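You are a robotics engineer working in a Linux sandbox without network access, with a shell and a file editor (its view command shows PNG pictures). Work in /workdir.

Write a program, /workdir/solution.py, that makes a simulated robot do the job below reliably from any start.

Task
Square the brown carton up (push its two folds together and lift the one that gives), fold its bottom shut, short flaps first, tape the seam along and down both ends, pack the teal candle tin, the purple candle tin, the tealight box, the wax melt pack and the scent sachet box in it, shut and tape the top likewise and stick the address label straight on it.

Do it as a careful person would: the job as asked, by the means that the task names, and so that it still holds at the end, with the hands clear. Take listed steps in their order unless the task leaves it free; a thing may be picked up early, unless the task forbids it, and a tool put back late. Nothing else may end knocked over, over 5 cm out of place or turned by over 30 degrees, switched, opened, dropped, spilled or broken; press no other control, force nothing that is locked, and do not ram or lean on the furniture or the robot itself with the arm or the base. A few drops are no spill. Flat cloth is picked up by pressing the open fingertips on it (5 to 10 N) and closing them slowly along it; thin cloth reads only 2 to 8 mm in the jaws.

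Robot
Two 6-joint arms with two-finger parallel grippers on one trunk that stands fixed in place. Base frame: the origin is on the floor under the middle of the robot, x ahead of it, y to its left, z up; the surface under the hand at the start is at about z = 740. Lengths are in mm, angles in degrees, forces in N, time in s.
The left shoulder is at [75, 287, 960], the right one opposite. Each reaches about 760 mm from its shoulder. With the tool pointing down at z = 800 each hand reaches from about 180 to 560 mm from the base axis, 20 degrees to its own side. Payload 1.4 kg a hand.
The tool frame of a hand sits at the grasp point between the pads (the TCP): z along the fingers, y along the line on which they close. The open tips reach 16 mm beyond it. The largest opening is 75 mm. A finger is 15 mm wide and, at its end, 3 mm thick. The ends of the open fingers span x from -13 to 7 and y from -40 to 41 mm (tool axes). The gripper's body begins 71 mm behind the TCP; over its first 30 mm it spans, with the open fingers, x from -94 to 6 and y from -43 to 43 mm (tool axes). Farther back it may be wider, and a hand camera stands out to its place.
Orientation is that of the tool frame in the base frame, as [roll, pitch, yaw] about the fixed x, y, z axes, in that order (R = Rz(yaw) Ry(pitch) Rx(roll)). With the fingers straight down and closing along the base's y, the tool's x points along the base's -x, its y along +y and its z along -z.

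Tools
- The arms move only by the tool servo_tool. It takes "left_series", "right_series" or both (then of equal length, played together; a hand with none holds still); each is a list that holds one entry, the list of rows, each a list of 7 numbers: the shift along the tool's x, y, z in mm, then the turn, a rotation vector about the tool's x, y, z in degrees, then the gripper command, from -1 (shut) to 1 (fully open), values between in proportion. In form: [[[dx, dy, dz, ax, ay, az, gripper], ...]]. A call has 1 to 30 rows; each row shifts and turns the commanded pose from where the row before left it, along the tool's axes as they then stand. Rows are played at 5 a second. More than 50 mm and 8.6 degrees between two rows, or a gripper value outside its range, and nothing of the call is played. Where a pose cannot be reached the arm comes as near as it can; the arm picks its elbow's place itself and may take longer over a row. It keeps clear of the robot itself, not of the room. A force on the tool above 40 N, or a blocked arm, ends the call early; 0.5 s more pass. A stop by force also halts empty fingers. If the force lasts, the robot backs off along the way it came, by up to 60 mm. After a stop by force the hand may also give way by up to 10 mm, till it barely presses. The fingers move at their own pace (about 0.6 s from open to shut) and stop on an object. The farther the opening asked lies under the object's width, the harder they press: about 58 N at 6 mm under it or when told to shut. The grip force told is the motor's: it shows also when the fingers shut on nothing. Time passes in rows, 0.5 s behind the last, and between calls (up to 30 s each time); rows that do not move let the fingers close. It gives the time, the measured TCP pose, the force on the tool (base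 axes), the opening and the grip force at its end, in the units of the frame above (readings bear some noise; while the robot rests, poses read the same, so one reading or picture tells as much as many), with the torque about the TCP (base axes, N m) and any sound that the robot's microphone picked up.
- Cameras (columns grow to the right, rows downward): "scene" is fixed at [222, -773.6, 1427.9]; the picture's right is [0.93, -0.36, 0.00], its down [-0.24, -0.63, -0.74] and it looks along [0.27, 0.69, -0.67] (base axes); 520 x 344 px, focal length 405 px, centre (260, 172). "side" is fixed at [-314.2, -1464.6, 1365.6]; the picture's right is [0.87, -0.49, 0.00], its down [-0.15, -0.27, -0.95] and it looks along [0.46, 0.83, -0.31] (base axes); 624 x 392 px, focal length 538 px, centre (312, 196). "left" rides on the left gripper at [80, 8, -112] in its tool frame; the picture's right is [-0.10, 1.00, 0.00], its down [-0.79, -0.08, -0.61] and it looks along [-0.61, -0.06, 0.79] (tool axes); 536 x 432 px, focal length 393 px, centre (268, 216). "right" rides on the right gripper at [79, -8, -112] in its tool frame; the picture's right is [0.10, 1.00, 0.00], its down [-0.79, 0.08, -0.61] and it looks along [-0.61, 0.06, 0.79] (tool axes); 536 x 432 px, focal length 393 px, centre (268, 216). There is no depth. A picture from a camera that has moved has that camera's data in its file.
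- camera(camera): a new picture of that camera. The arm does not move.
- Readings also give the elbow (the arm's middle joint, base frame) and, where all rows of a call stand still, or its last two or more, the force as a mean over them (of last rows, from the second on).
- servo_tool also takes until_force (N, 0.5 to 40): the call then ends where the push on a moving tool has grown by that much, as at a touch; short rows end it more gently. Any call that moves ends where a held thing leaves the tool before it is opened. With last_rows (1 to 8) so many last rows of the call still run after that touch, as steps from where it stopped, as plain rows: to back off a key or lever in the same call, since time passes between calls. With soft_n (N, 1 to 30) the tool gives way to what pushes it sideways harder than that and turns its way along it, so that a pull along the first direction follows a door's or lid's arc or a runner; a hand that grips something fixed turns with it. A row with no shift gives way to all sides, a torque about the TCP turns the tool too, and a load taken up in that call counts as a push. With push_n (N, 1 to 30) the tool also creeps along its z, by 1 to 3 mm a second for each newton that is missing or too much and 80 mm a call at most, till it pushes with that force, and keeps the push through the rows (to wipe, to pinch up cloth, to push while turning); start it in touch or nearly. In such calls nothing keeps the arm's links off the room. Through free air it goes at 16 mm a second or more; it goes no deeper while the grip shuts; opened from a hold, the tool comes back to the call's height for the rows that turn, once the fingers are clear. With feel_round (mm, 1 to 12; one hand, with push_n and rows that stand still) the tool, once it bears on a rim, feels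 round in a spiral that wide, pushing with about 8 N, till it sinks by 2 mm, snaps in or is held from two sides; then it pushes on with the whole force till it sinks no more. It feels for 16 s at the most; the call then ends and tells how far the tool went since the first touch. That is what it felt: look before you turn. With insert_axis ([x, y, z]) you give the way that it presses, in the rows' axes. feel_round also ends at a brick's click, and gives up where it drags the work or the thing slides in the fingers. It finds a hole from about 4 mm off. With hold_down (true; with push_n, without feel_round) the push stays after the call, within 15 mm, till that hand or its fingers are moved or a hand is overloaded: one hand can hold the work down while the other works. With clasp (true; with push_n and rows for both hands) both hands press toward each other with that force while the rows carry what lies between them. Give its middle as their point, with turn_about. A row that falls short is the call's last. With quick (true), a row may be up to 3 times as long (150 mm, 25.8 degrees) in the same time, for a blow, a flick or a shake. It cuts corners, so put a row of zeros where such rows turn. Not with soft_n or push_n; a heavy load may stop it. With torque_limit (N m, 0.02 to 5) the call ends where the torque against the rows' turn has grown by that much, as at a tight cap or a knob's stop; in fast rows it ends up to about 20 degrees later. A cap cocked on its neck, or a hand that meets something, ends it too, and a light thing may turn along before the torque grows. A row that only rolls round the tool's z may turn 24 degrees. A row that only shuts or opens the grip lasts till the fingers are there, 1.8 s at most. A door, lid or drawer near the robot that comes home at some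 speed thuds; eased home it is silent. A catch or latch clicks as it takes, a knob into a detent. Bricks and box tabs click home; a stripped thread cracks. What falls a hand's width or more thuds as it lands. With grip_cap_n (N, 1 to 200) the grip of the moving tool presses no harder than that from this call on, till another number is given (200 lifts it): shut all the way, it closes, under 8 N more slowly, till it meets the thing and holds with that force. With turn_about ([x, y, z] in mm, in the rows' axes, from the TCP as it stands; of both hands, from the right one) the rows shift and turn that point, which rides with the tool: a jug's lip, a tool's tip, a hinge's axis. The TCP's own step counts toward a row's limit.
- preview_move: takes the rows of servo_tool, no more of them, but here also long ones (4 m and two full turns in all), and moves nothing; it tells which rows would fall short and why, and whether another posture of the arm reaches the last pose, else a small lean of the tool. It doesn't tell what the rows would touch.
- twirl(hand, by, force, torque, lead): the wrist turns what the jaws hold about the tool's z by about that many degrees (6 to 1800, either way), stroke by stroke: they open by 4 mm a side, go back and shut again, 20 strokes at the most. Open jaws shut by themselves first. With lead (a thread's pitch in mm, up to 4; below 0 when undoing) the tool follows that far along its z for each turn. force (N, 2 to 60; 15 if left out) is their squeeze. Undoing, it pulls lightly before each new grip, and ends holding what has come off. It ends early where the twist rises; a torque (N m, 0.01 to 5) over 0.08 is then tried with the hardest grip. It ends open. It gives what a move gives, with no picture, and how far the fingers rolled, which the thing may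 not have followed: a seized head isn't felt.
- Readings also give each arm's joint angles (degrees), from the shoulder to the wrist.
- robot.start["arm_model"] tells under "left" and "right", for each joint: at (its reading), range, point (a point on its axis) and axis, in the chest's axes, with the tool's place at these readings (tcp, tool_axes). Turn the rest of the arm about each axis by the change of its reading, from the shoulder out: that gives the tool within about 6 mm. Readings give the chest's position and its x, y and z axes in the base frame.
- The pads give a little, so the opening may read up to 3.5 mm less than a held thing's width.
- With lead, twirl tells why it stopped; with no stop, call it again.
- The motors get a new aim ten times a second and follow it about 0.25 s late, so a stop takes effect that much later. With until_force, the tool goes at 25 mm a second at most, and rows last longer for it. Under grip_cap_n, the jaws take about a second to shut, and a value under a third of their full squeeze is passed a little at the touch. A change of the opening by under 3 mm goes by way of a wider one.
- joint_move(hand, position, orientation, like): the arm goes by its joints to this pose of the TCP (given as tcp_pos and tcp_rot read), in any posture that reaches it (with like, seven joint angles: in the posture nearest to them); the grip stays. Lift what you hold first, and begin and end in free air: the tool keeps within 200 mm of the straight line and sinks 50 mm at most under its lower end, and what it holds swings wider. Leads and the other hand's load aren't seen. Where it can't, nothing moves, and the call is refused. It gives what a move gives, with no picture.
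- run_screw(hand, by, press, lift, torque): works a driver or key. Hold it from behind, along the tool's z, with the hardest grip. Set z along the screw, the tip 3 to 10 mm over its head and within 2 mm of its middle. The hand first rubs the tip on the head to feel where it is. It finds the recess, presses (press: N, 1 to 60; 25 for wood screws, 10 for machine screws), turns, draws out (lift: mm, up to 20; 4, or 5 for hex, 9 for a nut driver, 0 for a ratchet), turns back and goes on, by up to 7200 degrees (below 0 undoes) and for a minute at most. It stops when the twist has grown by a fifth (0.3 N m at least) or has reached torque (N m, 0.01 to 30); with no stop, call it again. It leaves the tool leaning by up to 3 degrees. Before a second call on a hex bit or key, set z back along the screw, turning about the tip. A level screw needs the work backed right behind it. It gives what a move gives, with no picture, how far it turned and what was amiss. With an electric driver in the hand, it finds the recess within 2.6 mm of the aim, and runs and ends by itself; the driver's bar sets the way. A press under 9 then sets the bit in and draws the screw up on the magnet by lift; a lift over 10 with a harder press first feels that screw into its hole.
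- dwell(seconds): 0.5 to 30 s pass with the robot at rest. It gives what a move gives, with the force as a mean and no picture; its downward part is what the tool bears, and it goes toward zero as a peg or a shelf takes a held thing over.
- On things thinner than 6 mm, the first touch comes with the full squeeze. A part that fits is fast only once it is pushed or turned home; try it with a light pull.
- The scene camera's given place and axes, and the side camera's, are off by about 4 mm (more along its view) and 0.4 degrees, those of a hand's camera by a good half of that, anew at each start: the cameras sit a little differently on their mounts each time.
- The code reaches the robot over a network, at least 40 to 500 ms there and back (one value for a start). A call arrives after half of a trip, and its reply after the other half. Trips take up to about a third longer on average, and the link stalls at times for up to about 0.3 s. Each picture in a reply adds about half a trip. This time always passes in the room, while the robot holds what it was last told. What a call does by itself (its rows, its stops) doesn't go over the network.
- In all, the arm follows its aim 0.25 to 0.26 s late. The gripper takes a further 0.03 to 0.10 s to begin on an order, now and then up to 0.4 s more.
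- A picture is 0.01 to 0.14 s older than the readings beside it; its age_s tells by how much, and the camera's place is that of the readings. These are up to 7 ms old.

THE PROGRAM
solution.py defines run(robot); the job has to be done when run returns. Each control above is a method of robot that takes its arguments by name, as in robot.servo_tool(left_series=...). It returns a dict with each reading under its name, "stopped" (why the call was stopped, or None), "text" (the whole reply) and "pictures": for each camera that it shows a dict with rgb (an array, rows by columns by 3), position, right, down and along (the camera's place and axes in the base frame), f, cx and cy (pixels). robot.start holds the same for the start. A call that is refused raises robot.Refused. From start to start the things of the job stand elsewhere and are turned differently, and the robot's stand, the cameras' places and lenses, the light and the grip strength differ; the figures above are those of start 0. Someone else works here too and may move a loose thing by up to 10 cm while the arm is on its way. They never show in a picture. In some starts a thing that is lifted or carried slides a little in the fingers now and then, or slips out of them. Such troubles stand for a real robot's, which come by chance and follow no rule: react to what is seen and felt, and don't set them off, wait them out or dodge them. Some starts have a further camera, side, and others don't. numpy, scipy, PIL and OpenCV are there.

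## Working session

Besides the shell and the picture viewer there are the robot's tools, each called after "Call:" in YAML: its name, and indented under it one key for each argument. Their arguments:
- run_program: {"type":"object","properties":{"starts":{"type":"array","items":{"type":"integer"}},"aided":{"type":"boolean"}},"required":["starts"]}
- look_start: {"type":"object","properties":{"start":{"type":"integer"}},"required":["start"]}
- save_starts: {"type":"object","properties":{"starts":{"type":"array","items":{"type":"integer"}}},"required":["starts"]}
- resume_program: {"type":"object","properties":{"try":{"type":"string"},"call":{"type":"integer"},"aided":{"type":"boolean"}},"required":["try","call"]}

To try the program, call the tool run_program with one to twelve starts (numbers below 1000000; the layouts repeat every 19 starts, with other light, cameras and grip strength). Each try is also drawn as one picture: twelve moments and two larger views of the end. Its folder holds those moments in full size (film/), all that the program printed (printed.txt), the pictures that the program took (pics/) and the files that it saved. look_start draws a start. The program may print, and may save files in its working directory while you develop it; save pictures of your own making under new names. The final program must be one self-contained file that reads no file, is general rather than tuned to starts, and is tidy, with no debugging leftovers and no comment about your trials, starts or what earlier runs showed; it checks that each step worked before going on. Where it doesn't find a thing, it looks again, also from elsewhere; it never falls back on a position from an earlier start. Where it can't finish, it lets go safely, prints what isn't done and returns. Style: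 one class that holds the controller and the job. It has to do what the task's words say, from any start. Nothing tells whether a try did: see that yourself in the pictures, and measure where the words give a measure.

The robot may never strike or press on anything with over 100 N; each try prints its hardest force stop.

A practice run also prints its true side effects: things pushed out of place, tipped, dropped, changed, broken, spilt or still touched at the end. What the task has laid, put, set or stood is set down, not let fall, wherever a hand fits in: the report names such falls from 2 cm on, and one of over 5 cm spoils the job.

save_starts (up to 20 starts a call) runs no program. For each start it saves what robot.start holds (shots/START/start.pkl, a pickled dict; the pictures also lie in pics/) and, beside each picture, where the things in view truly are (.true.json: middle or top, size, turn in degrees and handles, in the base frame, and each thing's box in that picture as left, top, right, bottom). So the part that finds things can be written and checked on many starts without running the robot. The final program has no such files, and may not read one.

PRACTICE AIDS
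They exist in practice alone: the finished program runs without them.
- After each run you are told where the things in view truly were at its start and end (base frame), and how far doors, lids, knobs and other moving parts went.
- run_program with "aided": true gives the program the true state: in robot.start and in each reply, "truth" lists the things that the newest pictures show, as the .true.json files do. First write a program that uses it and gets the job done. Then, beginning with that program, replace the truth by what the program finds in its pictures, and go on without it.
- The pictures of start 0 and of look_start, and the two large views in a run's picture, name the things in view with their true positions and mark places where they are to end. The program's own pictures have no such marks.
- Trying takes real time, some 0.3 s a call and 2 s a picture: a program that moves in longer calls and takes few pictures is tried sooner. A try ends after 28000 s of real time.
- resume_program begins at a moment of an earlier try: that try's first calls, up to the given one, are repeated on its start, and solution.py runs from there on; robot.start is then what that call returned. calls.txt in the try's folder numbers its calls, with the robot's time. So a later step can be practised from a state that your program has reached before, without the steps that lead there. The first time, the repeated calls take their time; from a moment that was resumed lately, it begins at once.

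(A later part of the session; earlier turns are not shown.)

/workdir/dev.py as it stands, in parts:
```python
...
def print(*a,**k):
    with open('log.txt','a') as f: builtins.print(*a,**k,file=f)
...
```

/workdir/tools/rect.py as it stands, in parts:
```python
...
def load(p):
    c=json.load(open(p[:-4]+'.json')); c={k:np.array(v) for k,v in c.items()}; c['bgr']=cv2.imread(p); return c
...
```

```bash
cd /workdir && cat src/d_carton.py aid.py tools/build.sh; ls src tools runs
```

```text
    # The standing carton

    def note_carton(self, centre, yaw):
        self.centre, self.yaw = vec(centre[0], centre[1], TABLE), yaw
        self.blocks['carton'] = standing_blocks(self.centre, yaw, self.top, *self.flaps)

    def on_carton(self, along, across, height):
        """A point given along the seam, across it and above the carton's upper creases."""
        return self.centre + np.stack(np.broadcast_arrays(along, across, self.top - TABLE + height), -1) @ rz(self.yaw).T

    def slide(self, centre, yaw):
        """Takes the standing carton by its end walls and slides it to another place."""
        shares = vec(0, 0, 0, 0.25, 0.5, 0.75, 1, 1, 1)
        out = HALF_LONG + vec(35, 30, 2, 2, 2, 2, 2, 30, 35)
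        rise = vec(60, 0, 0, 0, 0, 0, 0, 0, 60) + self.top - TABLE - 65
        centres = self.centre + np.outer(shares, centre - self.centre)
        yaws = self.yaw + shares * (yaw - self.yaw)
        along = rz(yaws)[..., 0]
        tips = {hand: centres - SIDE[hand] * out[:, None] * along + np.outer(rise, UP) for hand in HANDS}

        def make(*stances):
            return {hand: at_tip(tips[hand], rz(yaws - yaws.mean()) @ tool(*stances[3 * k:3 * k + 3]))
                    for k, hand in enumerate(HANDS)}

        paths, mark, _ = self.plan(make, STANCES, self.obstacles('carton'),
                                   standing_blocks(centres, yaws, self.top, *self.flaps), 0)
        self.gather({hand: paths[hand][0] for hand in HANDS})
        aims = {hand: [pushing(hand, pose, SIDE[hand] * 5.0 * along[k] * (2 <= k <= 6))
                       for k, pose in enumerate(paths[hand])] for hand in HANDS}
        self.play({hand: [aims[hand][1], paths[hand][2]] + aims[hand][2:7] + [paths[hand][6]] + aims[hand][7:]
                   for hand in HANDS}, step=15)
        self.note_carton(centre, yaw)

    def fold(self, short, ends):
        """Folds two opposite flaps in, one with each hand, so that the carton stays where it is.

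        They are held at the given angles for a while, since card springs back the less for it.
        """
        shares = np.concatenate([[0, 0], np.linspace(0, 1, 9), [0.8, 0.62, 0.45]])
        gaps = vec(35, 20, *[4] * 10, 12, 30)
        angles = dict(zip(HANDS, np.outer(ends, shares)))

        def make(aside, *stances):
            paths = {}
            for k, hand in enumerate(HANDS):
                outward = rz(self.yaw + 90 * short + 90 * SIDE[hand])
                flap = outward @ ry(-angles[hand])
                hinge = self.on_carton(0, 0, -4 * short) + outward[:, 0] * (HALF_LONG if short else HALF_WIDE)
                tips = hinge + (48 if short else 60) * flap[..., 2] + gaps[:, None] * flap[..., 0]
                tips[0] += 40 * UP
                lean = outward @ ry(stances[6 + k] * (0.5 - shares)) @ outward.T
                paths[hand] = at_tip(tips + SIDE[hand] * aside[..., None] * outward[:, 1],
                                     lean @ tool(*stances[3 * k:3 * k + 3]))
            return paths

        folded = (angles['left'] + angles['right']) / 2
        blocks = standing_blocks(self.centre, self.yaw, self.top, *((folded, 0) if short else (90, folded)))
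        paths, mark, _ = self.plan(make, [(-45, 0, 45)] + STANCES + [(-20, 0, 50)] * 2,
                                   self.obstacles('carton'), blocks, 0)
        self.gather({hand: paths[hand][0] for hand in HANDS})
        self.play({hand: paths[hand][1:3] for hand in HANDS}, step=15)
        lag = self.follow({hand: paths[hand][3:11] for hand in HANDS}, 12)
        self.wait(15)
        self.log('held', lag)
        self.play({hand: paths[hand][11:] for hand in HANDS}, step=10)
        self.flaps = (0.6 * min(ends), 0) if short else (90, 47)
        self.note_carton(self.centre, self.yaw)
"development wrapper: truth and logging"
import sys,os,builtins,pickle,traceback,time
sys.path.insert(0,'/workdir')
from packer import *
import packer,dev
from dev import f0,f1,ypr
np.set_printoptions(precision=1,suppress=True,linewidth=170)
print=dev.print
class Aid(Packer):
    n=0; verbose=False
    def __init__(s,robot):
        s.T={}; s.calls=0
        class R:
            start=robot.start; Refused=robot.Refused
            def __getattr__(_,k):
                def f(**kw):
                    r=getattr(robot,k)(**kw); s.calls+=1; s.keep(r)
                    if r.get('stopped'): print('  STOP',s.calls,r['stopped'])
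                    for kk,v in r.items():
                        if 'out of reach' in kk: print('  !!',s.calls,kk[:5],v)
                        if 'sound' in kk or 'heard' in kk: print('  sound',s.calls,v)
                    return r
                return f
        super().__init__(R()); s.keep(robot.start)
    def keep(s,r):
        if r.get('truth'):
            s.last=r['truth']
            for t in r['truth']: s.T[t['name']]=t
    def cam(s,c): return s.robot.camera(camera=c)
    def tr(s):
        o=[]
        for t in getattr(s,'last',[]):
            n=t['name']
            if n=='brown carton': o.append(f"C{f0(t['centre'])}y{t['yaw']:.0f}t{t['tilt']}")
            elif n=='red tape gun': o.append(f"G{f0(t['centre'])}t{t['tilt']}")
            elif 'moves' in t and 'carton' in n: o.append(''.join(w[0] for w in n.replace('back','k').split()[2:])+f"={t['now']:.0f}")
            elif 'tape' in n: o.append(str({k:v for k,v in t.items() if k!='box'}))
        return ' '.join(sorted(o))
    def log(s,tag,*a):
        if len(a)==2 and isinstance(a[1],dict):
            print(s.calls,tag,f'mark {a[0]:.2f}',*[h[0]+f0(ypr(a[1][h][0][1])) for h in a[1]]); return
        print(s.calls,tag,*a,'L',f0(s.tip('left')),f0(s.force('left')),'R',f0(s.tip('right')),f0(s.force('right')),s.tr())
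    def true_standing(s):
        "centre and yaw (long axis toward the right) of a standing carton"
        if 'brown carton' not in s.T: return s.centre,s.yaw
        t=s.T['brown carton']; c=vec(*t['centre']); yaw=wrap(t['yaw']+60,180)-60
        n=rz(yaw)[:,1]; side=np.sign((s.centre-c)@n)
        return c+n*side*HALF_WIDE,yaw
def main(f):
    def run(robot):
        try: f(robot)
        except Exception: print(traceback.format_exc()); builtins.print('EXC')
    return run
def why(p,hand,path,solid,touched=(),width=0,other=None):
    q=inverse(hand,(np.array([x[0] for x in path]),np.array([x[1] for x in path]))); c,r=p.hull(hand,q,width)
    o=[f'{hand} slack {slack(q).min():.0f}@{slack(q).argmin()} q{q[slack(q).argmin()].round()}']
    for nm,B,k0 in (('solid',solid,0),('touched',touched,len(r)-BEHIND)):
        if not len(B): continue
        D=np.array([[clearance(c[:,k:k+1],r[k:k+1],[b]) for k in range(k0,len(r))] for b in B]); i=np.unravel_index(D.argmin(),D.shape)
        o.append(f'{nm} {D.min():.0f} block {i[0]} ball {i[1]+k0} moment {i[2]}')
    if other is not None:
        q2=inverse(OTHER[hand],(np.array([x[0] for x in other]),np.array([x[1] for x in other]))); g=spacing((c,r),p.hull(OTHER[hand],q2,width)); o.append(f'gap {g.min():.0f}@{g.argmin()}')
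    return '; '.join(o)
def _plan(s,make,ranges,solid,touched=(),width=None,*a,**k):
    t=time.process_time(); paths,mark,x=Packer.plan(s,make,ranges,solid,touched,width,*a,**k)
    print(s.calls,'plan',sys._getframe(1).f_code.co_name,f'{mark:.2f}',x.round(),f'{time.process_time()-t:.1f}s')
    if mark<0.6:
        for h in paths: print('    why',why(s,h,paths[h],solid,touched,width,paths.get(OTHER[h])))
    return paths,mark,x
Aid.plan=_plan
#!/bin/bash
cd /workdir; cat src/[a-y]_*.py > packer.py
runs:
002_start0
003_start0
004_start0
005_start0
006_start0
007_start0
008_start9
009_start9
010_start28
010_start47
010_start66
010_start9
011_start9
012_start9
013_start9
014_start9
015_start9
016_start9
017_start9
018_start9
019_start9
020_start9
021_start9
022_start9
023_start9
024_start9
025_start9
026_start9
027_start9
028_start9
029_start9
030_start9
031_start9

src:
__pycache__
a_head.py
b_motion.py
d_carton.py

tools:
build.sh
crop.py
fake.py
fitk.py
flipik.py
gunik.py
gunik2.py
hull.py
hull2.py
kin0.py
last.sh
mont.py
pics.py
plans.py
rect.py
tab.py
work.py
```

```bash
cd /workdir && for r in 011 012 018; do echo "=== $r"; cat runs/${r}_start9/solution.py; done
```

```text
=== 011
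import sys; sys.path.insert(0,'/workdir')
from dev import *
def run(robot):
    d=Dev(robot); st=d.st; d.st=lambda *a:None
    c=d.thing('carton inside'); yaw=c['yaw']+90; M=rz(yaw); o=np.array([*c['top'][:2],0])+M@[44.5,105,0]
    W=lambda *p:o+M@np.array(p,float)
    RL=M@E(0,0,-15); RR=M@E(0,0,0)
    d.g={'left':-1,'right':-1}
    d.both((tip(W(0,15,850),RL),RL),(tip(W(0,-375,850),RR),RR))
    d.both((tip(W(0,10,743),RL),RL),(tip(W(0,-372,743),RR),RR),step=20)
    def sq(F,tilt,L=360,n=3,RL=RL,dy=0,z=741):
        u=np.array([0,-np.cos(np.radians(tilt)),np.sin(np.radians(tilt))])
        d.both(loaded('left',tip(W(0,dy,z),RL),RL,M@u*F-[0,0,3]),loaded('right',tip(W(0,dy,742)+M@u*L,RR),RR,-M@u*F),n=n)
        w=d.thing('wall')['now'] if not d.thing('back wall') else 180-d.thing('back wall')['now']
        print(d.n,F,round(tilt),'L',f0(d.r['left_wrist_force']),'R',f0(d.r['right_wrist_force']),f0(ypr(pose(d.r,'right')[1])),'wall',round(w,1),d.r['stopped'] or '')
        return w
    sq(5,0); sq(12,0); sq(12,6)
    for F in [20,23,26,29,32,35,38]:
        if sq(F,6)>5 or d.r['stopped']: break
    for th in [20,30,45,60,70,80,90,100]:
        a=np.radians(th); v=np.array([210+150*np.cos(a),150*np.sin(a)-4])
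        sq(4,np.degrees(np.arctan2(v[1],v[0])),np.hypot(*v),n=4,RL=M@E(0,0,-15-max(0,th-45)*0.45),dy=5,z=743); d.tr()
    d.cam('side')
    d.both((tip(W(0,30,770),M@E(0,0,-40)),M@E(0,0,-40)),(tip(W(0,-260,910),RR),RR),step=20); d.tr()
    d.both((tip(W(0,130,900),RL),RL),(tip(W(0,-300,950),RR),RR)); d.tr()
    d.cam('side'); d.cam('scene'); d.tr(d.c)
    d.r=robot.dwell(seconds=20); d.tr()
=== 012
import sys; sys.path.insert(0,'/workdir')
from dev import *
def run(robot):
    d=Dev(robot); st=d.st; d.st=lambda *a:None
    yaw=5; M=rz(yaw); o=np.array([286,-152,0])+M@[44.5,105,0]
    W=lambda *p:o+M@np.array(p,float)
    d.g={'left':-1,'right':-1}; d.tr()
    def C(th): a=np.radians(th); return np.array([0,-210-150*np.cos(a),742+150*np.sin(a)])
    def both(pl,rl,th,rr,dd,F,n=4):
        RL=M@E(0,0,rl); RR=M@E(0,0,rr)
        d.both((tip(W(*pl),RL),RL),loaded('right',tip(W(*C(th))+RR[:,2]*dd,RR),RR,M@np.array(F,float)),n=n)
        print(d.n,th,f0(d.r['right_wrist_force']),f0(pose(d.r,'right')[0]),d.r['stopped']); d.tr()
    both((0,8,745),-45,100,-15,8,(0,3,-1))
    both((0,8,745),-55,105,-30,15,(0,2,-2))
    both((0,8,745),-58,112,-35,15,(0,2,-3))
    d.cam('side')
    both((0,60,760),-58,112,-35,15,(0,1,-4))
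    both((0,200,850),-30,115,-35,15,(0,1,-4),n=6)
    for th in (125,135,145,155): both((0,200,850),-30,th,-35,10,(0,0,-3))
    d.cam('side')
    for th in (140,120,100,80): both((0,200,850),-30,th,-35,10,(0,0,0))
    d.mv('right',W(0,-300,950),M@E(0,0,-20)); d.tr()
    d.cam('side'); d.cam('scene'); d.tr(d.c)
    d.r=robot.dwell(seconds=20); d.tr()
=== 018
import sys; sys.path.insert(0,'/workdir')
from dev import *
def run(robot):
    d=Dev(robot); d.g={'left':-1,'right':-1}; st=d.st; d.st=lambda *a:None
    M=rz(5); c=np.array([336,-130,0]); W=lambda *p:c+M@np.array(p,float)
    def cl(x,z,half,F,pit,n=None,up=0):
        o=[]
        for h,s in (('left',1),('right',-1)):
            R=M@E(0,pit,-38*s); o.append(loaded(h,tip(W(x,s*half,z),R),R,M@[0,-s*F,up]))
        d.both(*o,n=n); print(d.n,round(x),round(z),f0(pose(d.r,'left')[0]),f0(pose(d.r,'right')[0]),f0(d.r['left_wrist_force']),f0(d.r['right_wrist_force']),d.r['stopped'] or '',rel(d.r['truth'])); d.tr()
    cl(-35,900,150,0,0); cl(-35,780,130,0,0); cl(-35,775,108,0,0); cl(-35,775,108,5,0,n=3); d.cam('side')
    for ro in (15,30,45,60,75,90):
        a=np.radians(ro); v=ry(ro)@[-161,0,35]
        cl(126-ro*1.3+v[0],741+v[2],108,5,0,n=4,up=0.5)
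        if ro in(30,60,90): d.cam('side')
    cl(126-117+v[0],738+v[2],108,0,0,n=3); cl(126-117+v[0],738+v[2],140,0,0); cl(0,1000,200,0,20); d.cam('side'); d.cam('scene'); d.tr(d.c)
    print([(t['name'],t.get('pivot'),t.get('centre')) for t in d.c['truth'] if 'carton' in t['name']])
```

```bash
cd /workdir && for r in 029 030 031; do echo "=== $r"; cat runs/${r}_start9/solution.py; cat runs/${r}_start9/log.txt | tail -40; done; cat dev.py; cat tools/work.py tools/pics.py tools/last.sh tools/tab.py
```

```text
=== 029
import sys; sys.path.insert(0,'/workdir')
from aid import *
@main
def run(robot):
    p=Aid(robot); p.top=917; p.flaps=(90,52); p.note_carton(vec(315,-94,740),-48)
    p.blocks['poster']=[block((680,-350,900),np.eye(3),(60,200,160))]
    r=p.cam('right'); print([t['name'] for t in r['truth']]); g=dict(centre=(484,-563,769),yaw=27)
    R=tool(p.yaw,30); p.grip['left']=75
    H=lambda z,F=0:pushing('left',at_tip(p.on_carton(-55,0,z),R),-UP*F)
    p.travel('left',H(70)); p.cam('left'); p.move('left',H(20),step=10); p.log('down'); p.set_grip('left',50); p.move('left',H(3,6),H(3,16),step=5); p.log('down'); p.cam('left'); p.cam('side')
    p.flaps=(90,90); p.note_carton(p.centre,p.yaw)
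    G=rz(g['yaw']); P=lambda *v:vec(*g['centre'])+G@vec(*v); R=G@tool(180,-15)
    p.grip['right']=52; p.travel('right',(P(-42,-17,80),R)); p.move('right',(P(-42,-17,0),R),step=20); p.set_grip('right',0); p.move('right',(P(-42,-17,100),R),step=15); p.log('gun',p.width('right'))
    T=tool(180,-15); p.held['right']=np.c_[(GUN_BALLS[:,:3]-(-42,-17,0))@T,GUN_BALLS[:,3]]
    def gun(u,z,lean,F=(0,0,0),v=0):
        G=gun_rotation(p.yaw,lean); c=p.on_carton(u,v,z)
        return loaded('right',(c+G@(vec(-42,-17,0)-ROLLER),G@T),(c+G@(vec(15,-5,0)-ROLLER),UP*GUN_WEIGHT),(c,rz(p.yaw)@vec(*F)))
    p.travel('right',gun(150,-50,0)); p.cam('side'); p.cam('left'); p.log('before')
    def show(t): p.cam('side'); p.cam('left'); p.log(t,p.effort('right').round())
    p.move('right',gun(120,-55,0),gun(120,-55,0,(-5,0,0)),step=8); show('wall')
    p.move('right',gun(120,-20,0,(-5,0,1)),gun(120,0,0,(-5,0,1)),step=8); show('up')
    p.move('right',gun(117,10,3,(-4,0,-2)),gun(107,14,6,(-2,0,-5)),gun(50,14,10,(-2,0,-5)),step=8); show('top')
    print(p.state['text'])
['brown carton', 'candle tin', 'brown carton inside', 'candle tin', 'tealight box', 'wax melt pack', 'scent sachet box', 'address label', 'brown carton back bottom flap', 'brown carton left bottom flap', 'brown carton front bottom flap', 'brown carton back wall', 'brown carton right bottom flap', 'brown carton left wall', 'brown carton right wall', 'brown carton left top flap']
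4 down L (280 -52 940) (-0 1 6) R (335 -561 964) (-1 2 -1) C(257 -147 866)y-48t90 fbf=75 ftf=2 kbf=63 kw=93 lbf=97 rbf=92 rtf=-0 rw=87
6 down L (279 -51 920) (-1 3 21) R (335 -561 964) (-2 1 -1) C(256 -150 866)y-48t90 fbf=90 ftf=2 kbf=90 kw=93 lbf=97 rbf=92 rtf=-0 rw=87
12 gun 21.8 L (279 -51 921) (-2 2 22) R (450 -599 844) (-0 -0 -6) C(256 -150 866)y-48t90 G(478 -565 855)t3 fbf=90 kbf=90 kw=93 lbf=97 lw=87 rbf=92 rw=87
16 before L (279 -51 921) (-2 2 22) R (447 -221 1043) (2 0 -3) C(256 -150 866)y-48t90 G(441 -246 1002)t88 fbf=90 kbf=90 kw=93 lbf=97 lw=87 rbf=92 rw=87
19 wall [-8.  4.  3.] L (279 -51 920) (-2 3 24) R (430 -202 1041) (6 -4 -3) C(256 -150 866)y-48t90 G(427 -230 1001)t89 fbf=90 kbf=90 kw=93 lbf=97 lw=87 rbf=92 rw=87
  sound 20 rip
22 up [-11.   2.   5.] L (277 -49 919) (-3 2 23) R (430 -200 1095) (3 -3 -5) C(255 -147 867)y-48t89 G(426 -228 1055)t89 fbf=90 kbf=90 kw=93 lbf=97 lw=87 rbf=92 rw=87
  sound 23 rip, rip, rip
25 top [ 4.  4. -4.] L (279 -51 921) (-2 4 22) R (356 -118 1113) (1 -1 2) C(256 -150 866)y-48t90 G(355 -147 1076)t89 fbf=90 kbf=90 kw=93 lbf=97 lw=87 rbf=92 rw=87
time_s: 224.4
left_tcp_pos: [273.7, -45.4, 934.4]
left_tcp_rot: [179.9, 30.0, 131.9]
left_wrist_force: [-1.8, 3.6, 22.1]
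left_torque: [-0.13, 0.13, -0.01]
left_grip_width: 49.5
left_grasp_force: 0.2
left_joint angles: [59.6, 12.9, 0.0, 102.9, 34.7, 95.8, 10.0]
left_elbow: [99.2, 230.9, 1217.1]
right_tcp_pos: [344.3, -128.1, 1117.7]
right_tcp_rot: [-156.5, 73.2, -114.1]
right_wrist_force: [0.9, -1.1, 1.9]
right_torque: [0.08, 0.01, 0.04]
right_grip_width: 21.8
right_grasp_force: 60.3
right_joint angles: [24.5, -35.3, 0.0, 127.9, 13.4, 73.6, -11.5]
right_elbow: [-62.4, -356.3, 1177.6]
right joints allow a turn about the tool's z of: [130.0, -100.0]
chest position: [-0.3, 0.1, 960.0]
chest axes: [[1.0, 0.0, 0.0003], [0.0, 1.0, -0.0001], [-0.0003, 0.0001, 1.0]]
heard: rip, rip, rip
=== 030
import sys; sys.path.insert(0,'/workdir')
from aid import *
@main
def run(robot):
    r=robot.dwell(seconds=0.5); robot.start.update(r)
    p=Aid(robot); p.top=917; p.flaps=(90,90); p.note_carton(vec(315,-94,740),-48); p.grip={'left':50.,'right':0.}
    T=tool(180,-15); p.held['right']=np.c_[(GUN_BALLS[:,:3]-(-42,-17,0))@T,GUN_BALLS[:,3]]
    def gun(u,z,lean,F=(0,0,0),v=0):
        G=gun_rotation(p.yaw,lean); c=p.on_carton(u,v,z)
        return loaded('right',(c+G@(vec(-42,-17,0)-ROLLER),G@T),(c+G@(vec(15,-5,0)-ROLLER),UP*GUN_WEIGHT),(c,rz(p.yaw)@vec(*F)))
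    p.aim={'left':pushing('left',at_tip(p.on_carton(-55,0,3),tool(p.yaw,30)),-UP*16),'right':gun(50,14,10,(-2,0,-5))}
    U=vec(50,0,-60,-107,-119,-119,-119,-119); Z=vec(14,14,14,14,0,-30,-58,-58); L=vec(10,15,25,40,50,55,55,10)
    def make(u,*st):
        G=gun_rotation(p.yaw,L); c=p.on_carton(U,0,Z)
        pos,rot=at_tip(p.on_carton(u+0*U,58,3),tool(*st))
        return {'left':(pos,rot),'right':((c+G@(vec(-42,-17,0)-ROLLER))[None]+0*pos,(G@T)[None]+0*rot)}
    paths,mark,x=p.plan(make,[(-70,0,70)]+STANCES[:3],p.obstacles('carton'),p.blocks['carton'],0)
    def show(t): p.cam('side'); p.cam('left'); p.log(t,p.effort('right').round())
    p.shift('left',UP*45-rz(p.yaw)[:,0]*25,step=10); show('lifted')
    h=paths['left'][0]; p.grip['left']=0; p.travel('left',(h[0]+UP*30,h[1])); p.move('left',h,pushing('left',h,-UP*14),step=8); show('held')
    p.move('right',gun(0,14,15,(-2,0,-5)),gun(-60,14,25,(-2,0,-5)),gun(-107,14,40,(-2,0,-5)),step=8); show('top')
    p.move('right',gun(-117,10,45,(1,0,-4)),gun(-120,0,50,(4,0,-2)),gun(-120,-58,55,(4,0,-2)),step=8); show('down')
    for l in (45,35,25,15,5): p.move('right',gun(-120,-58,l,(4,0,-2)),step=8); p.log('lean',l)
    show('cut'); p.cam('scene')
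    p.move('right',gun(-150,-58,15),step=8); show('away'); p.cam('scene')
0 plan run 1.00 [ -7. -29.  11. -41.] 0.2s
3 lifted [ 4.  4. -4.] L (249 -11 945) (-0 -1 -1) R (355 -118 1113) (2 -0 2) C(250 -143 866)y-51t90 G(354 -146 1076)t89 fbf=90 kbf=90 kw=93 lbf=97 ltf=-0 lw=87 rbf=92
7 held [ 4.  4. -4.] L (353 -48 919) (2 0 16) R (355 -118 1113) (0 -1 2) C(249 -143 866)y-51t90 G(354 -146 1076)t89 fbf=90 kbf=90 ktf=2 kw=93 lbf=97 rbf=92 rw=87
  sound 8 rip, rip, rip, rip
11 top [ 5.  2. -0.] L (353 -48 919) (1 -0 15) R (185 75 1086) (1 -2 -5) C(249 -143 866)y-51t90 G(193 37 1059)t90 fbf=90 kbf=90 ktf=2 kw=93 lbf=97 rbf=91 rw=87
  !! 12 right row 6 (row 6: the arm would meet the robot's body; short by 3.0 mm and 2.0 degrees)
14 down [-0.  0.  0.] L (353 -48 919) (1 -0 17) R (176 81 1073) (1 -2 -4) C(249 -143 866)y-51t90 G(186 40 1053)t89 fbf=90 kbf=90 ktf=2 kw=93 lbf=97 rbf=91 rw=87
  sound 15 rip
15 lean 45 L (353 -48 919) (2 1 14) R (183 91 1052) (-8 10 24) C(250 -143 866)y-51t90 G(188 48 1045)t90 fbf=90 kbf=90 ktf=3 kw=93 lbf=97 rbf=91 rw=87
16 lean 35 L (353 -48 919) (0 1 16) R (201 68 1073) (-8 9 23) C(250 -143 866)y-50t90 G(203 29 1057)t90 fbf=90 kbf=90 ktf=3 kw=93 lbf=97 rbf=91 rw=87
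17 lean 25 L (354 -47 919) (1 2 15) R (225 41 1087) (-6 4 20) C(251 -142 866)y-50t90 G(224 5 1066)t90 fbf=90 kbf=90 ktf=4 kw=93 lbf=97 rbf=91 rw=87
  sound 18 rip
18 lean 15 L (355 -46 919) (3 3 16) R (251 14 1097) (-5 1 16) C(252 -142 866)y-50t90 G(245 -18 1068)t89 fbf=90 kbf=90 ktf=4 kw=93 lbf=97 rbf=91 rw=87
19 lean 5 L (355 -46 919) (1 3 17) R (274 -11 1097) (-3 0 9) C(252 -141 866)y-51t90 G(264 -38 1065)t88 fbf=90 kbf=90 ktf=4 kw=93 lbf=97 rbf=91 rw=87
21 cut [ -2.  -2. -14.] L (355 -46 919) (1 3 17) R (274 -11 1097) (-3 0 9) C(252 -141 866)y-51t90 G(264 -38 1065)t88 fbf=90 kbf=90 ktf=4 kw=93 lbf=97 rbf=91 rw=87
25 away [13. 11. -6.] L (354 -48 919) (-0 0 16) R (219 35 1050) (1 -3 -5) C(253 -147 866)y-49t90 G(212 -2 1018)t78 fbf=90 kbf=90 ktf=1 kw=93 rbf=91 rtf=-0 rw=87
=== 031
import sys; sys.path.insert(0,'/workdir')
from aid import *
@main
def run(robot):
    r=robot.dwell(seconds=0.5); robot.start.update(r)
    p=Aid(robot); p.top=917; p.flaps=(90,90); p.note_carton(vec(315,-94,740),-48); p.grip={'left':50.,'right':0.}
    T=tool(180,-15); p.held['right']=np.c_[(GUN_BALLS[:,:3]-(-42,-17,0))@T,GUN_BALLS[:,3]]
    def gun(u,z,lean,F=(0,0,0),v=0):
        G=gun_rotation(p.yaw,lean); c=p.on_carton(u,v,z)
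        return loaded('right',(c+G@(vec(-42,-17,0)-ROLLER),G@T),(c+G@(vec(15,-5,0)-ROLLER),UP*GUN_WEIGHT),(c,rz(p.yaw)@vec(*F)))
    p.aim={'left':pushing('left',at_tip(p.on_carton(-55,0,3),tool(p.yaw,30)),-UP*16),'right':gun(50,14,10,(-2,0,-5))}
    U=vec(50,0,-60,-107,-119,-119,-119,-119); Z=vec(14,14,14,14,0,-30,-58,-58); L=vec(10,15,25,40,50,55,55,10)
    def make(u,*st):
        G=gun_rotation(p.yaw,L); c=p.on_carton(U,0,Z)
        pos,rot=at_tip(p.on_carton(u+0*U,58,3),tool(*st))
        return {'left':(pos,rot),'right':((c+G@(vec(-42,-17,0)-ROLLER))[None]+0*pos,(G@T)[None]+0*rot)}
    paths,mark,x=p.plan(make,[(-70,0,70)]+STANCES[:3],p.obstacles('carton'),p.blocks['carton'],0)
    def show(t): p.cam('side'); p.cam('left'); p.log(t,p.effort('right').round())
    p.move('left',at_tip(p.on_carton(-55,0,3),tool(p.yaw,30)),at_tip(p.on_carton(-60,0,25),tool(p.yaw,30)),at_tip(p.on_carton(-85,0,45),tool(p.yaw,30)),step=10)
    h=paths['left'][0]; p.grip['left']=0; p.travel('left',(h[0]+UP*30,h[1])); p.move('left',h,pushing('left',h,-UP*14),step=8)
    p.move('right',gun(0,14,15,(-2,0,-5)),gun(-60,14,25,(-2,0,-5)),gun(-107,14,33,(-2,0,-4)),step=8); p.log('top')
    p.move('right',gun(-119,12,33,(-1,0,-3)),gun(-124,0,33,(1,0,-2)),gun(-120,-20,33,(3,0,-2)),step=8); p.log('corner')
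    for z in (-40,-60): p.move('right',gun(-120,z,33,(4,0,-2)),step=8); p.log('down',z,p.effort('right').round())
    p.cam('side')
    for l in (25,18,12,6,0): p.move('right',gun(-120,-60,l,(4,0,-2)),step=8); p.log('lean',l)
    p.cam('side')
    p.move('right',gun(-150,-60,10),step=8); p.log('away'); p.cam('side'); p.cam('scene')
    p.move('right',gun(-150,30,10),step=8); p.log('away'); p.cam('side'); p.cam('scene')
0 plan run -1.30 [ -6. -30.   4. -35.] 0.5s
    why left slack 21@0 q[36. 44. 60. 67. 55.  8.]; solid 78 block 3 ball 49 moment 0; touched 29 block 5 ball 8 moment 0; gap 27@1
    why right slack 18@5 q[102.   9. 123. -16. 160. -31.]; solid -19 block 2 ball 50 moment 5; touched 75 block 7 ball 48 moment 7; gap 27@1
  sound 4 rip, rip, rip, rip
5 top L (354 -46 918) (-1 0 14) R (199 57 1094) (0 -3 -6) C(256 -149 866)y-48t90 G(205 20 1064)t88 fbf=90 ftf=2 kbf=90 kw=93 lbf=97 lw=87 rbf=91 rtf=-0 rw=87
6 corner L (354 -46 918) (0 0 14) R (200 54 1067) (-2 3 -1) C(256 -149 866)y-48t90 G(205 17 1041)t89 fbf=90 ftf=2 kbf=90 kw=93 lbf=97 lw=87 rbf=91 rtf=-0 rw=87
  sound 7 snap
7 down -40 [ 5. -3. -1.] L (354 -46 918) (-1 0 14) R (200 54 1048) (-2 1 -3) C(256 -149 866)y-48t90 G(205 17 1021)t89 fbf=90 ftf=2 kbf=90 kw=93 lbf=97 lw=87 rbf=91 rtf=-0 rw=87
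8 down -60 [ 9. -1. -4.] L (354 -46 918) (-1 -0 14) R (199 55 1031) (-3 2 0) C(256 -149 866)y-48t90 G(205 18 1005)t89 fbf=90 ftf=2 kbf=90 kw=93 lbf=97 lw=87 rbf=91 rtf=-0 rw=87
10 lean 25 L (354 -46 918) (-1 0 14) R (215 42 1043) (-6 7 4) C(256 -149 866)y-48t90 G(217 9 1012)t91 fbf=90 ftf=2 kbf=90 kw=93 lbf=97 lw=87 rbf=91 rtf=-0 rw=87
11 lean 18 L (354 -46 918) (-1 -0 14) R (230 29 1053) (-4 8 2) C(256 -149 866)y-48t90 G(230 0 1018)t92 fbf=90 ftf=2 kbf=90 kw=92 lbf=97 lw=88 rbf=91 rtf=-0 rw=88
12 lean 12 L (354 -46 918) (-1 0 14) R (244 16 1061) (-5 4 4) C(256 -149 866)y-48t90 G(242 -9 1023)t93 fbf=90 ftf=2 kbf=90 kw=92 lbf=97 lw=88 rbf=91 rtf=-0 rw=88
13 lean 6 L (354 -46 918) (0 1 13) R (258 3 1065) (-6 4 7) C(257 -149 866)y-48t90 G(253 -18 1025)t94 fbf=90 ftf=2 kbf=90 kw=92 lbf=97 lw=88 rbf=91 rtf=-0 rw=88
14 lean 0 L (355 -46 918) (0 1 13) R (272 -11 1068) (-5 4 7) C(257 -149 866)y-48t90 G(265 -28 1027)t95 fbf=90 ftf=2 kbf=90 kw=92 lbf=97 lw=88 rbf=91 rtf=-0 rw=88
16 away L (354 -46 918) (0 -0 14) R (225 29 1046) (-1 -1 -4) C(257 -149 866)y-48t90 G(222 1 1007)t89 fbf=90 ftf=2 kbf=90 kw=92 lbf=97 lw=88 rbf=91 rtf=-0 rw=88
19 away L (354 -46 918) (-0 1 14) R (226 25 1131) (0 -1 -6) C(257 -149 866)y-48t90 G(223 -3 1093)t88 fbf=90 kbf=90 kw=92 lbf=97 lw=88 rbf=91 rw=88
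import numpy as np, pickle, cv2
from scipy.spatial.transform import Rotation as Rot
from kin import *
np.set_printoptions(precision=1,suppress=True,linewidth=170)
import builtins
def print(*a,**k):
    with open('log.txt','a') as f: builtins.print(*a,**k,file=f)
def f0(v): return '('+' '.join(f'{x:.0f}' for x in v)+')'
def f1(v): return '('+' '.join(f'{x:.1f}' for x in v)+')'
def pose(r,h):
    return np.array(r[h+'_tcp_pos'],float), Rot.from_euler('xyz', r[h+'_tcp_rot'], degrees=True).as_matrix()
def ang(R0,R1): return np.degrees(Rot.from_matrix(R0.T@R1).magnitude())
def ypr(R):
    a=Rot.from_matrix(R@DOWN).as_euler('ZYX',degrees=True); return np.array([a[0],-a[1],a[2]])
def dense(p0,R0,p1,R1,step=35,a=7):
    rv=Rot.from_matrix(R0.T@R1).as_rotvec()
    n=int(max(1,np.ceil(np.linalg.norm(p1-p0)/step),np.ceil(np.degrees(np.linalg.norm(rv))/a)))
    return [(p0+(p1-p0)*(i+1)/n,R0@Rot.from_rotvec(rv*(i+1)/n).as_matrix()) for i in range(n)]
def torows(p0,R0,poses,g):
    rows=[]
    for p,R in poses:
        rows.append([*map(float,R0.T@(p-p0)),*map(float,Rot.from_matrix(R0.T@R).as_rotvec(degrees=True)),float(g)]); p0,R0=p,R
    return rows
class Dev:
    def __init__(s,robot):
        s.robot=robot; s.r=robot.start; s.g={h:(1 if s.r[h+'_grip_width']>70 else -1) for h in('left','right')}; s.n=0; s.showgun=False; s.cmd={}
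    def st(s,h,tag=''):
        r=s.r; p,R=pose(r,h)
        ex=[(k,v) for k,v in r.items() if not k.startswith(('left_','right_','chest','truth','pictures','text','time_s','stopped','arm_model')) and 'joints allow' not in k]
        print(f"{s.n} {h[0]} {tag} p{f1(p)} {f0(ypr(R))} F{f0(r.get(h+'_mean force',r[h+'_wrist_force']))} w{r[h+'_grip_width']:.1f}",r['stopped'] or '',ex or '')
    def rows(s,h,rows,**kw):
        s.n+=1; s.r=s.robot.servo_tool(**{h+'_series':[rows]},**kw); return s.r
    def go(s,h,p,R,g=None,step=35,**kw):
        if g is not None: s.g[h]=g
        p0,R0=pose(s.r,h); P=dense(p0,R0,np.array(p,float),R,step)
        m=min(margin(h,*x) for x in P)
        if m<0: print('  !! margin',m)
        rows=torows(p0,R0,P,s.g[h])
        for i in range(0,len(rows),30): s.rows(h,rows[i:i+30],**kw)
        s.st(h,f'go {np.array(p,float)}')
    def jm(s,h,p,R):
        s.n+=1; s.cmd[h]=(np.array(p,float),R); s.r=s.robot.joint_move(hand=h,position=[float(x) for x in p],orientation=[float(x) for x in Rot.from_matrix(R).as_euler('xyz',degrees=True)]); s.st(h,f'jm {np.array(p,float)}')
    def cam(s,c):
        s.n+=1; s.c=s.robot.camera(camera=c); s.truth=s.c.get('truth'); return s.c['pictures'][c]
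    def tr(s,r=None,keys=('wall','flap')):
        T=(r or s.r).get('truth') or []
        o=[]
        for t in T:
            n=t['name']
            if n=='brown carton': o.append(f"C{f0(t['centre'])}y{t['yaw']:.0f}t{t['tilt']}")
            elif n=='red tape gun': o.append(f"G{f0(t['centre'])}y{t['yaw']:.0f}t{t['tilt']}h{f0(t['handles'][0])}") if s.showgun else None
            elif 'moves' in t: o.append(''.join(w[0] for w in n.split()[2:]).replace('bbf','kbf').replace('btf','ktf')+f"={t['now']:.0f}")
        print('     ',' '.join(sorted(o)))
    def path(s,h,poses,g=None,**kw):
        if g is not None: s.g[h]=g
        p0,R0=pose(s.r,h) if s.cmd.get(h) is None else s.cmd[h]
        P=[];a,b=p0,R0
        step=kw.pop('step',35)
        for p,R in poses:
            P+=dense(a,b,np.array(p,float),R,step); a,b=np.array(p,float),R
        m=min(margin(h,*x) for x in P)
        if m<0: print('  !! margin',m)
        rows=torows(p0,R0,P,s.g[h])
        for i in range(0,len(rows),30):
            s.rows(h,rows[i:i+30],**kw)
            if s.r['stopped']: break
        s.cmd[h]=(a,b)
        if s.r['stopped'] or any('out of reach' in k for k in s.r): s.cmd[h]=None
        s.st(h,f0(a))
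        with open('raw.pkl','ab') as f: pickle.dump((h,s.cmd[h],{k:v for k,v in s.r.items() if k!='pictures'}),f)
    def mv(s,h,p,R,g=None,**kw): s.path(h,[(p,R)],g,**kw)
    def thing(s,n,r=None):
        for t in (r or s.r).get('truth') or []:
            if t['name'].endswith(n): return t
    def both(s,tl,tr,n=None,**kw):
        out={}; cur={h:(s.cmd.get(h) or pose(s.r,h)) for h in('left','right')}; T={'left':tl,'right':tr}
        n=n or max(len(dense(*cur[h],*T[h],kw.get('step',35))) for h in T); kw.pop('step',0)
        for h in T:
            (p0,R0),(p1,R1)=cur[h],T[h]; rv=Rot.from_matrix(R0.T@R1).as_rotvec()
            P=[(p0+(p1-p0)*(i+1)/n,R0@Rot.from_rotvec(rv*(i+1)/n).as_matrix()) for i in range(n)]
            m=min(margin(h,*x) for x in P)
            if m<0: print('  !! margin',h,m)
            out[h+'_series']=[torows(p0,R0,P,s.g[h])]; s.cmd[h]=T[h]
        s.n+=1; s.r=s.robot.servo_tool(**out,**kw)
        if s.r['stopped']: s.cmd={}
        for k,v in s.r.items():
            if 'out of reach' in k: print('  !!',k[:5],v); s.cmd[k.split()[0]]=None
        s.st('left',f0(tl[0])); s.st('right',f0(tr[0]))
K=np.array([340,370,350,17,13,10.])
def tip(p,R): return np.array(p,float)-16*R[:,2]
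def loaded(h,p,R,F,at=(0,0,16)):
    q=ik(h,p,R); J=jac(h,q,at)
    return fk(h,q+np.degrees(J[:3].T@np.array(F,float)/K))
import os
def variant(): return int(os.getcwd().split('start')[-1].split('_')[0])//19
ROLLER=np.array([141.5,-50.5,0])
def gunR(a,lam):
    s,c=np.sin(np.radians(lam)),np.cos(np.radians(lam))
    return rz(a)@np.array([[s,c,0],[0,0,-1],[-c,s,0]])
def guntool(pr,a,lam,beta,gx):
    G=gunR(a,lam); return np.array(pr,float)+G@(np.array([gx,-17,0])-ROLLER), G@E(180,beta)
def lookat(h,eye,at):
    "tool pose whose camera stands at eye and looks at a point"
    s=1 if h=='left' else -1
    d=np.array(at,float)-eye; d/=np.linalg.norm(d)
    R=E(np.degrees(np.arctan2(d[1],d[0])),np.degrees(np.arccos(-d[2]))-25)
    return np.array(eye,float)-R@[80,8*s,-112],R
def wrench(h,p,R,loads):
    "pose to command so that the tool rests at (p,R) while it exerts the forces [(point,force)] (base frame)"
    q=ik(h,p,R); t=np.zeros(6)
    for at,F in loads: t+=jac(h,q,R.T@(np.array(at,float)-p))[:3].T@np.array(F,float)
    return fk(h,q+np.degrees(t/K))
def gunpose(pr,a,lam,beta,gx,F=(0,0,0),w=3.5):
    p,R=guntool(pr,a,lam,beta,gx); G=gunR(a,lam)
    return wrench('right',p,R,[(np.array(pr,float)+G@(np.array([15,-5,0])-ROLLER),(0,0,w)),(pr,F)])
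def truegun(g,Rguess):
    "roller centre and frame from centre, handle and the guessed frame"
    c=np.array(g['centre']); h=np.array(g['handles'][0]); v=(h-c)/np.linalg.norm(h-c)
    u=Rguess@np.array([-94,-17,0.]); u/=np.linalg.norm(u); ax=np.cross(u,v)
    G=Rot.from_rotvec(ax/max(np.linalg.norm(ax),1e-9)*np.arcsin(np.linalg.norm(ax))).as_matrix()@Rguess
    return c+G@ROLLER,G
def rel(T):
    o=[]
    for t in T or []:
        n=t['name']
        if n=='brown carton inside': o.append(f"in{f0(t['top'])}y{t['yaw']:.0f}")
    return ' '.join(o)
import sys; sys.path.insert(0,'/workdir')
from packer import *
np.set_printoptions(precision=0,suppress=True,linewidth=170)
B=[block(c,np.eye(3),h) for c,h in BODY]
LE=float(sys.argv[1])
U=vec(150,120,120,107,45,-30,-107,-120,-120,-120,-155); Z=vec(-55,-55,0,14,14,14,14,0,-60,-60,-50)
for top in (917,845):
  print('top',top)
  for yaw in (-30,-40,-50,-60,-70,-80,-90):
    rows=[]
    for y in (-50,-100,-150,-200,-250):
        o=[]
        for x in (310,340,370,400,430,460,490):
            best=-99
            for beta in (-35,-25,-15,-5):
              for l0 in (0,12):
                L=vec(l0,l0,l0,l0,12,30,LE-10,LE,LE,25,25)
                T=tool(180,beta); held=np.c_[(GUN_BALLS[:,:3]-(-42,-17,0))@T,GUN_BALLS[:,3]]
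                G=gun_rotation(yaw,L); c=vec(x,y,top)+np.c_[U,0*U,Z]@rz(yaw).T; q=inverse('right',(c+G@(vec(-42,-17,0)-ROLLER),G@T))
                m=slack(q).min()
                if m>0: m=min(m,clearance(*hull('right',q,22,held),B).min())
                if m>best: best,bb=m,beta
            o.append(f'{best:3.0f}' if best>0 else '  .')
        rows.append(''.join(o))
    print(yaw,' | '.join(rows))
import sys,glob,cv2,os; sys.path.insert(0,'/workdir/tools')
from mont import mont
# usage: pics.py [run] cols scale patterns...
a=sys.argv[1:]
run=a.pop(0) if a[0].startswith('runs') else sorted(glob.glob('/workdir/runs/*'))[-1]
cols=int(a[0]); sc=float(a[1]); P=[]
for pat in a[2:] or ['']:
    P+=[p for p in sorted(glob.glob(f'{run}/pics/*{pat}*.png')) if not os.path.basename(p).startswith('000')]
ims=[cv2.imread(p) for p in P]
ims=[i[::-1,::-1].copy() if ('left' in p or 'right' in p) else i for i,p in zip(ims,P)]
mont(ims,'/workdir/view/a.png',cols,sc,[os.path.basename(p)[:-4] for p in P])
#!/bin/bash
ls -d /workdir/runs/* | sort | tail -${1:-1}
import json,glob,pickle
for i in range(19):
    T={}
    for c in ['scene','right','left','side']:
        try: d=json.load(open(f'shots/{i}/pics/000_{c}.true.json'))
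        except: continue
        for t in d['things']:
            k=t['name']
            if k=='candle tin': k+=str(t['centre'][:2])
            T.setdefault(k,t)
    s=pickle.load(open(f'shots/{i}/start.pkl','rb'))
    print('==',i,list(s['pictures']), 'L',s['left_tcp_pos'],'R',s['right_tcp_pos'], 'chest', s['chest position'], 'scene', s['pictures']['scene']['position'])
    for k,t in T.items():
        if 'moves' in t: continue
        print('   ',k,t.get('centre',t.get('top')),t['size'],t['yaw'],t.get('foot_top_z'))
```

View /workdir/start0/pics/000_scene.png

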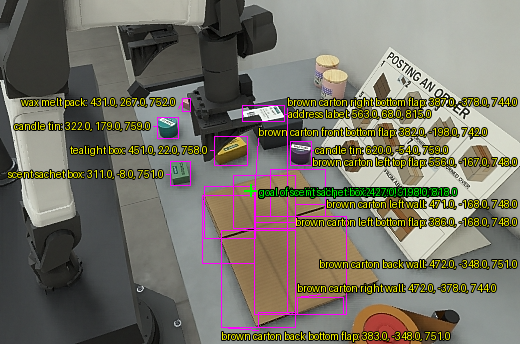

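```bash
cd /workdir && python - <<'E'
import json,glob,pickle
import numpy as np
for i in range(19):
    T={}
    for c in ['scene','right','left','side']:
        try: d=json.load(open(f'shots/{i}/pics/000_{c}.true.json'))
        except: continue
        for t in d['things']:
            k=t['name']
            if k=='candle tin': k+=str(t['centre'][:2])
            T.setdefault(k,t)
    s=pickle.load(open(f'shots/{i}/start.pkl','rb'))
    o=[f"{i}{'s' if 'side' in s['pictures'] else ' '}"]
    for k,t in T.items():
        if 'moves' in t: continue
        c=t.get('centre',t.get('top'))
        nm={'brown carton':'C','brown carton inside':'in','address label':'lab','tealight box':'tea','wax melt pack':'wax','scent sachet box':'sac','red tape gun':'GUN'}.get(k,k[:10] if not k.startswith('candle') else 'tin')
        if nm=='in': continue
        o.append(f"{nm}({c[0]:.0f},{c[1]:.0f}"+(f",{t['yaw']:.0f})" if nm!='tin' else ')'))
    print(' '.join(o))
E
cat shots/9/pics/000_scene.true.json | head -c 1500
```

```text
0s C(471,-198,-90) tin(322,179) tin(620,-54) tea(451,22,11) wax(431,267,-58) sac(311,-8,-95) lab(563,68,-92)
1s C(377,-168,-69) tin(433,64) tin(584,137) tea(344,69,-67) wax(256,222,-105) sac(466,188,-145) lab(553,-14,-120)
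2s tin(361,0) tin(392,83) tea(497,-110,-101) wax(379,208,-154) sac(230,93,160) lab(466,10,-90)
3s C(335,-197,-103) tin(203,81) tin(323,153) tea(321,30,119) wax(260,268,-99) sac(470,159,-96) lab(408,43,-88) label feed(441,44,-88)
4s C(402,-135,-83) tin(600,313) tin(682,-23) tea(471,39,-153) wax(498,151,86) sac(598,215,3) lab(616,110,-90)
5s C(457,-281,-65) tin(479,-50) tin(374,222) tea(380,-17,123) wax(415,96,-93) sac(516,105,50) lab(603,8,-93)
6s C(358,-112,-81) tin(275,85) tin(393,316) tea(418,120,-86) wax(321,178,166) sac(493,245,130) lab(575,28,-72)
7s C(504,-257,-72) tin(579,43) tin(469,71) tea(492,-45,-58) wax(751,139,-56) sac(617,195,-44) lab(691,-37,-66)
8s C(474,-159,-96) tin(335,19) tin(444,324) tea(452,130,-43) wax(630,242,-130) sac(510,219,-8) lab(600,90,-116)
9s C(330,-148,-85) tin(482,55) tin(619,-39) tea(387,107,85) wax(412,224,83) sac(397,337,-169) lab(586,162,-98) label feed(619,157,-98)
10s C(483,-95,-92) tin(380,279) tin(554,394) tea(473,101,103) wax(558,201,87) sac(385,169,-153) lab(655,173,-121)
11s C(469,-156,-123) tin(301,254) tin(277,49) tea(432,309,-101) wax(538,231,-24) sac(255,154,80) lab(516,110,-90)
12s C(433,-73,-102) tin(444,102) tin(323,333) tea(436,209,96) wax(335,241,2) sac(550,281,-16) lab(592,104,-90)
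13s tin(467,68) tin(310,189) tea(327,-3,46) wax(429,202,-166) sac(589,201,57) lab(611,42,-98)
14s C(405,-320,-59) tin(467,-19) tin(298,-95) tea(369,125,148) wax(336,30,4) sac(562,-214,-70) lab(566,-66,-80)
15s C(350,-175,-61) tin(445,243) tin(330,120) tea(304,9,46) wax(543,140,146) sac(240,149,168) lab(548,-41,-88)
16s C(491,-235,-99) tin(580,-56) tin(412,159) tea(465,17,-87) wax(639,165,175) sac(605,58,131) lab(705,-1,-113)
17s C(523,-275,-90) tin(574,-93) tin(519,170) tea(378,59,87) wax(459,-36,-107) sac(629,112,145) lab(666,-40,-90)
18s C(392,-186,-78) tin(363,43) tin(592,-39) tea(266,140,94) wax(308,250,126) sac(411,284,141) lab(475,99,-108) label feed(506,89,-108)
{"time_s": 0.0, "things": [{"name": "brown carton", "centre": [330.0, -148.0, 742.0], "size": [210.0, 101.0, 4.0], "yaw": -85.0, "tilt": 0, "foot_top_z": [740.0, 743.0]}, {"name": "candle tin", "centre": [482.0, 55.0, 759.0], "size": [54.0, 54.0, 38.0], "yaw": 5.0, "tilt": 0, "foot_top_z": [740.0, 778.0], "box": [238, 119, 256, 139]}, {"name": "brown carton inside", "top": [286.0, -152.0, 818.0], "size": [198.0, 138.0], "yaw": -85.0}, {"name": "candle tin", "centre": [619.0, -39.0, 759.0], "size": [54.0, 54.0, 38.0], "yaw": 9.0, "tilt": 0, "foot_top_z": [740.0, 778.0], "box": [292, 119, 309, 139]}, {"name": "tealight box", "centre": [387.0, 107.0, 758.0], "size": [82.0, 42.0, 36.0], "yaw": 85.0, "tilt": 0, "foot_top_z": [740.0, 776.0]}, {"name": "wax melt pack", "centre": [412.0, 224.0, 752.0], "size": [90.0, 46.0, 24.0], "yaw": 83.0, "tilt": 0, "foot_top_z": [740.0, 764.0]}, {"name": "scent sachet box", "centre": [397.0, 337.0, 751.0], "size": [60.0, 40.0, 22.0], "yaw": -169.0, "tilt": 0, "foot_top_z": [740.0, 762.0], "box": [168, 77, 180, 94]}, {"name": "address label", "centre": [586.0, 162.0, 815.0], "size":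 [60.0, 100.0, 0.0], "yaw": -98.0, "tilt": 0, "foot_top_z": [814.0, 816.0], "box": [238, 69, 273, 93]}, {"name": "brown carton left bottom flap", "centre": [243.0, -126.0, 748.0], "handles": [[215.0, -153.0, 749.0]], "moves": "turns", "axis": [0.1, -0.99, 0.03], "pivot": [281.0, -122.0, 748.0], "now": 0.0, "shut_open": [90.0, 0.0], "box": [187, 189, 237, 239]}, {"name"
```

```bash
cd /workdir && cat tools/mont.py; python tools/pics.py runs/031_start9 3 1 side; ls runs/031_start9 runs/031_start9/pics
```

```text
import sys, cv2, numpy as np
def mont(paths, out, cols=3, scale=1.0, labels=None):
    ims=[cv2.imread(p) if isinstance(p,str) else p for p in paths]
    ims=[cv2.resize(i,None,fx=scale,fy=scale,interpolation=cv2.INTER_CUBIC if scale>1 else cv2.INTER_AREA) for i in ims]
    h=max(i.shape[0] for i in ims); w=max(i.shape[1] for i in ims)
    rows=(len(ims)+cols-1)//cols
    M=np.zeros((rows*h,cols*w,3),np.uint8)
    for k,i in enumerate(ims):
        r,c=divmod(k,cols)
        M[r*h:r*h+i.shape[0],c*w:c*w+i.shape[1]]=i
        lab=labels[k] if labels else (paths[k].split('/')[-1] if isinstance(paths[k],str) else str(k))
        cv2.putText(M,lab,(c*w+3,r*h+14),cv2.FONT_HERSHEY_SIMPLEX,0.45,(0,255,255),1)
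    cv2.imwrite(out,M)
if __name__=='__main__':
    mont(sys.argv[4:],sys.argv[1],int(sys.argv[2]),float(sys.argv[3]))
runs/031_start9:
calls.txt
film
film.png
log.txt
pics
printed.txt
solution.py

runs/031_start9/pics:
192_left.json
192_left.png
203_side.json
203_side.png
209_side.json
209_side.png
212_side.json
212_side.png
213_scene.json
213_scene.png
215_side.json
215_side.png
216_scene.json
216_scene.png
```

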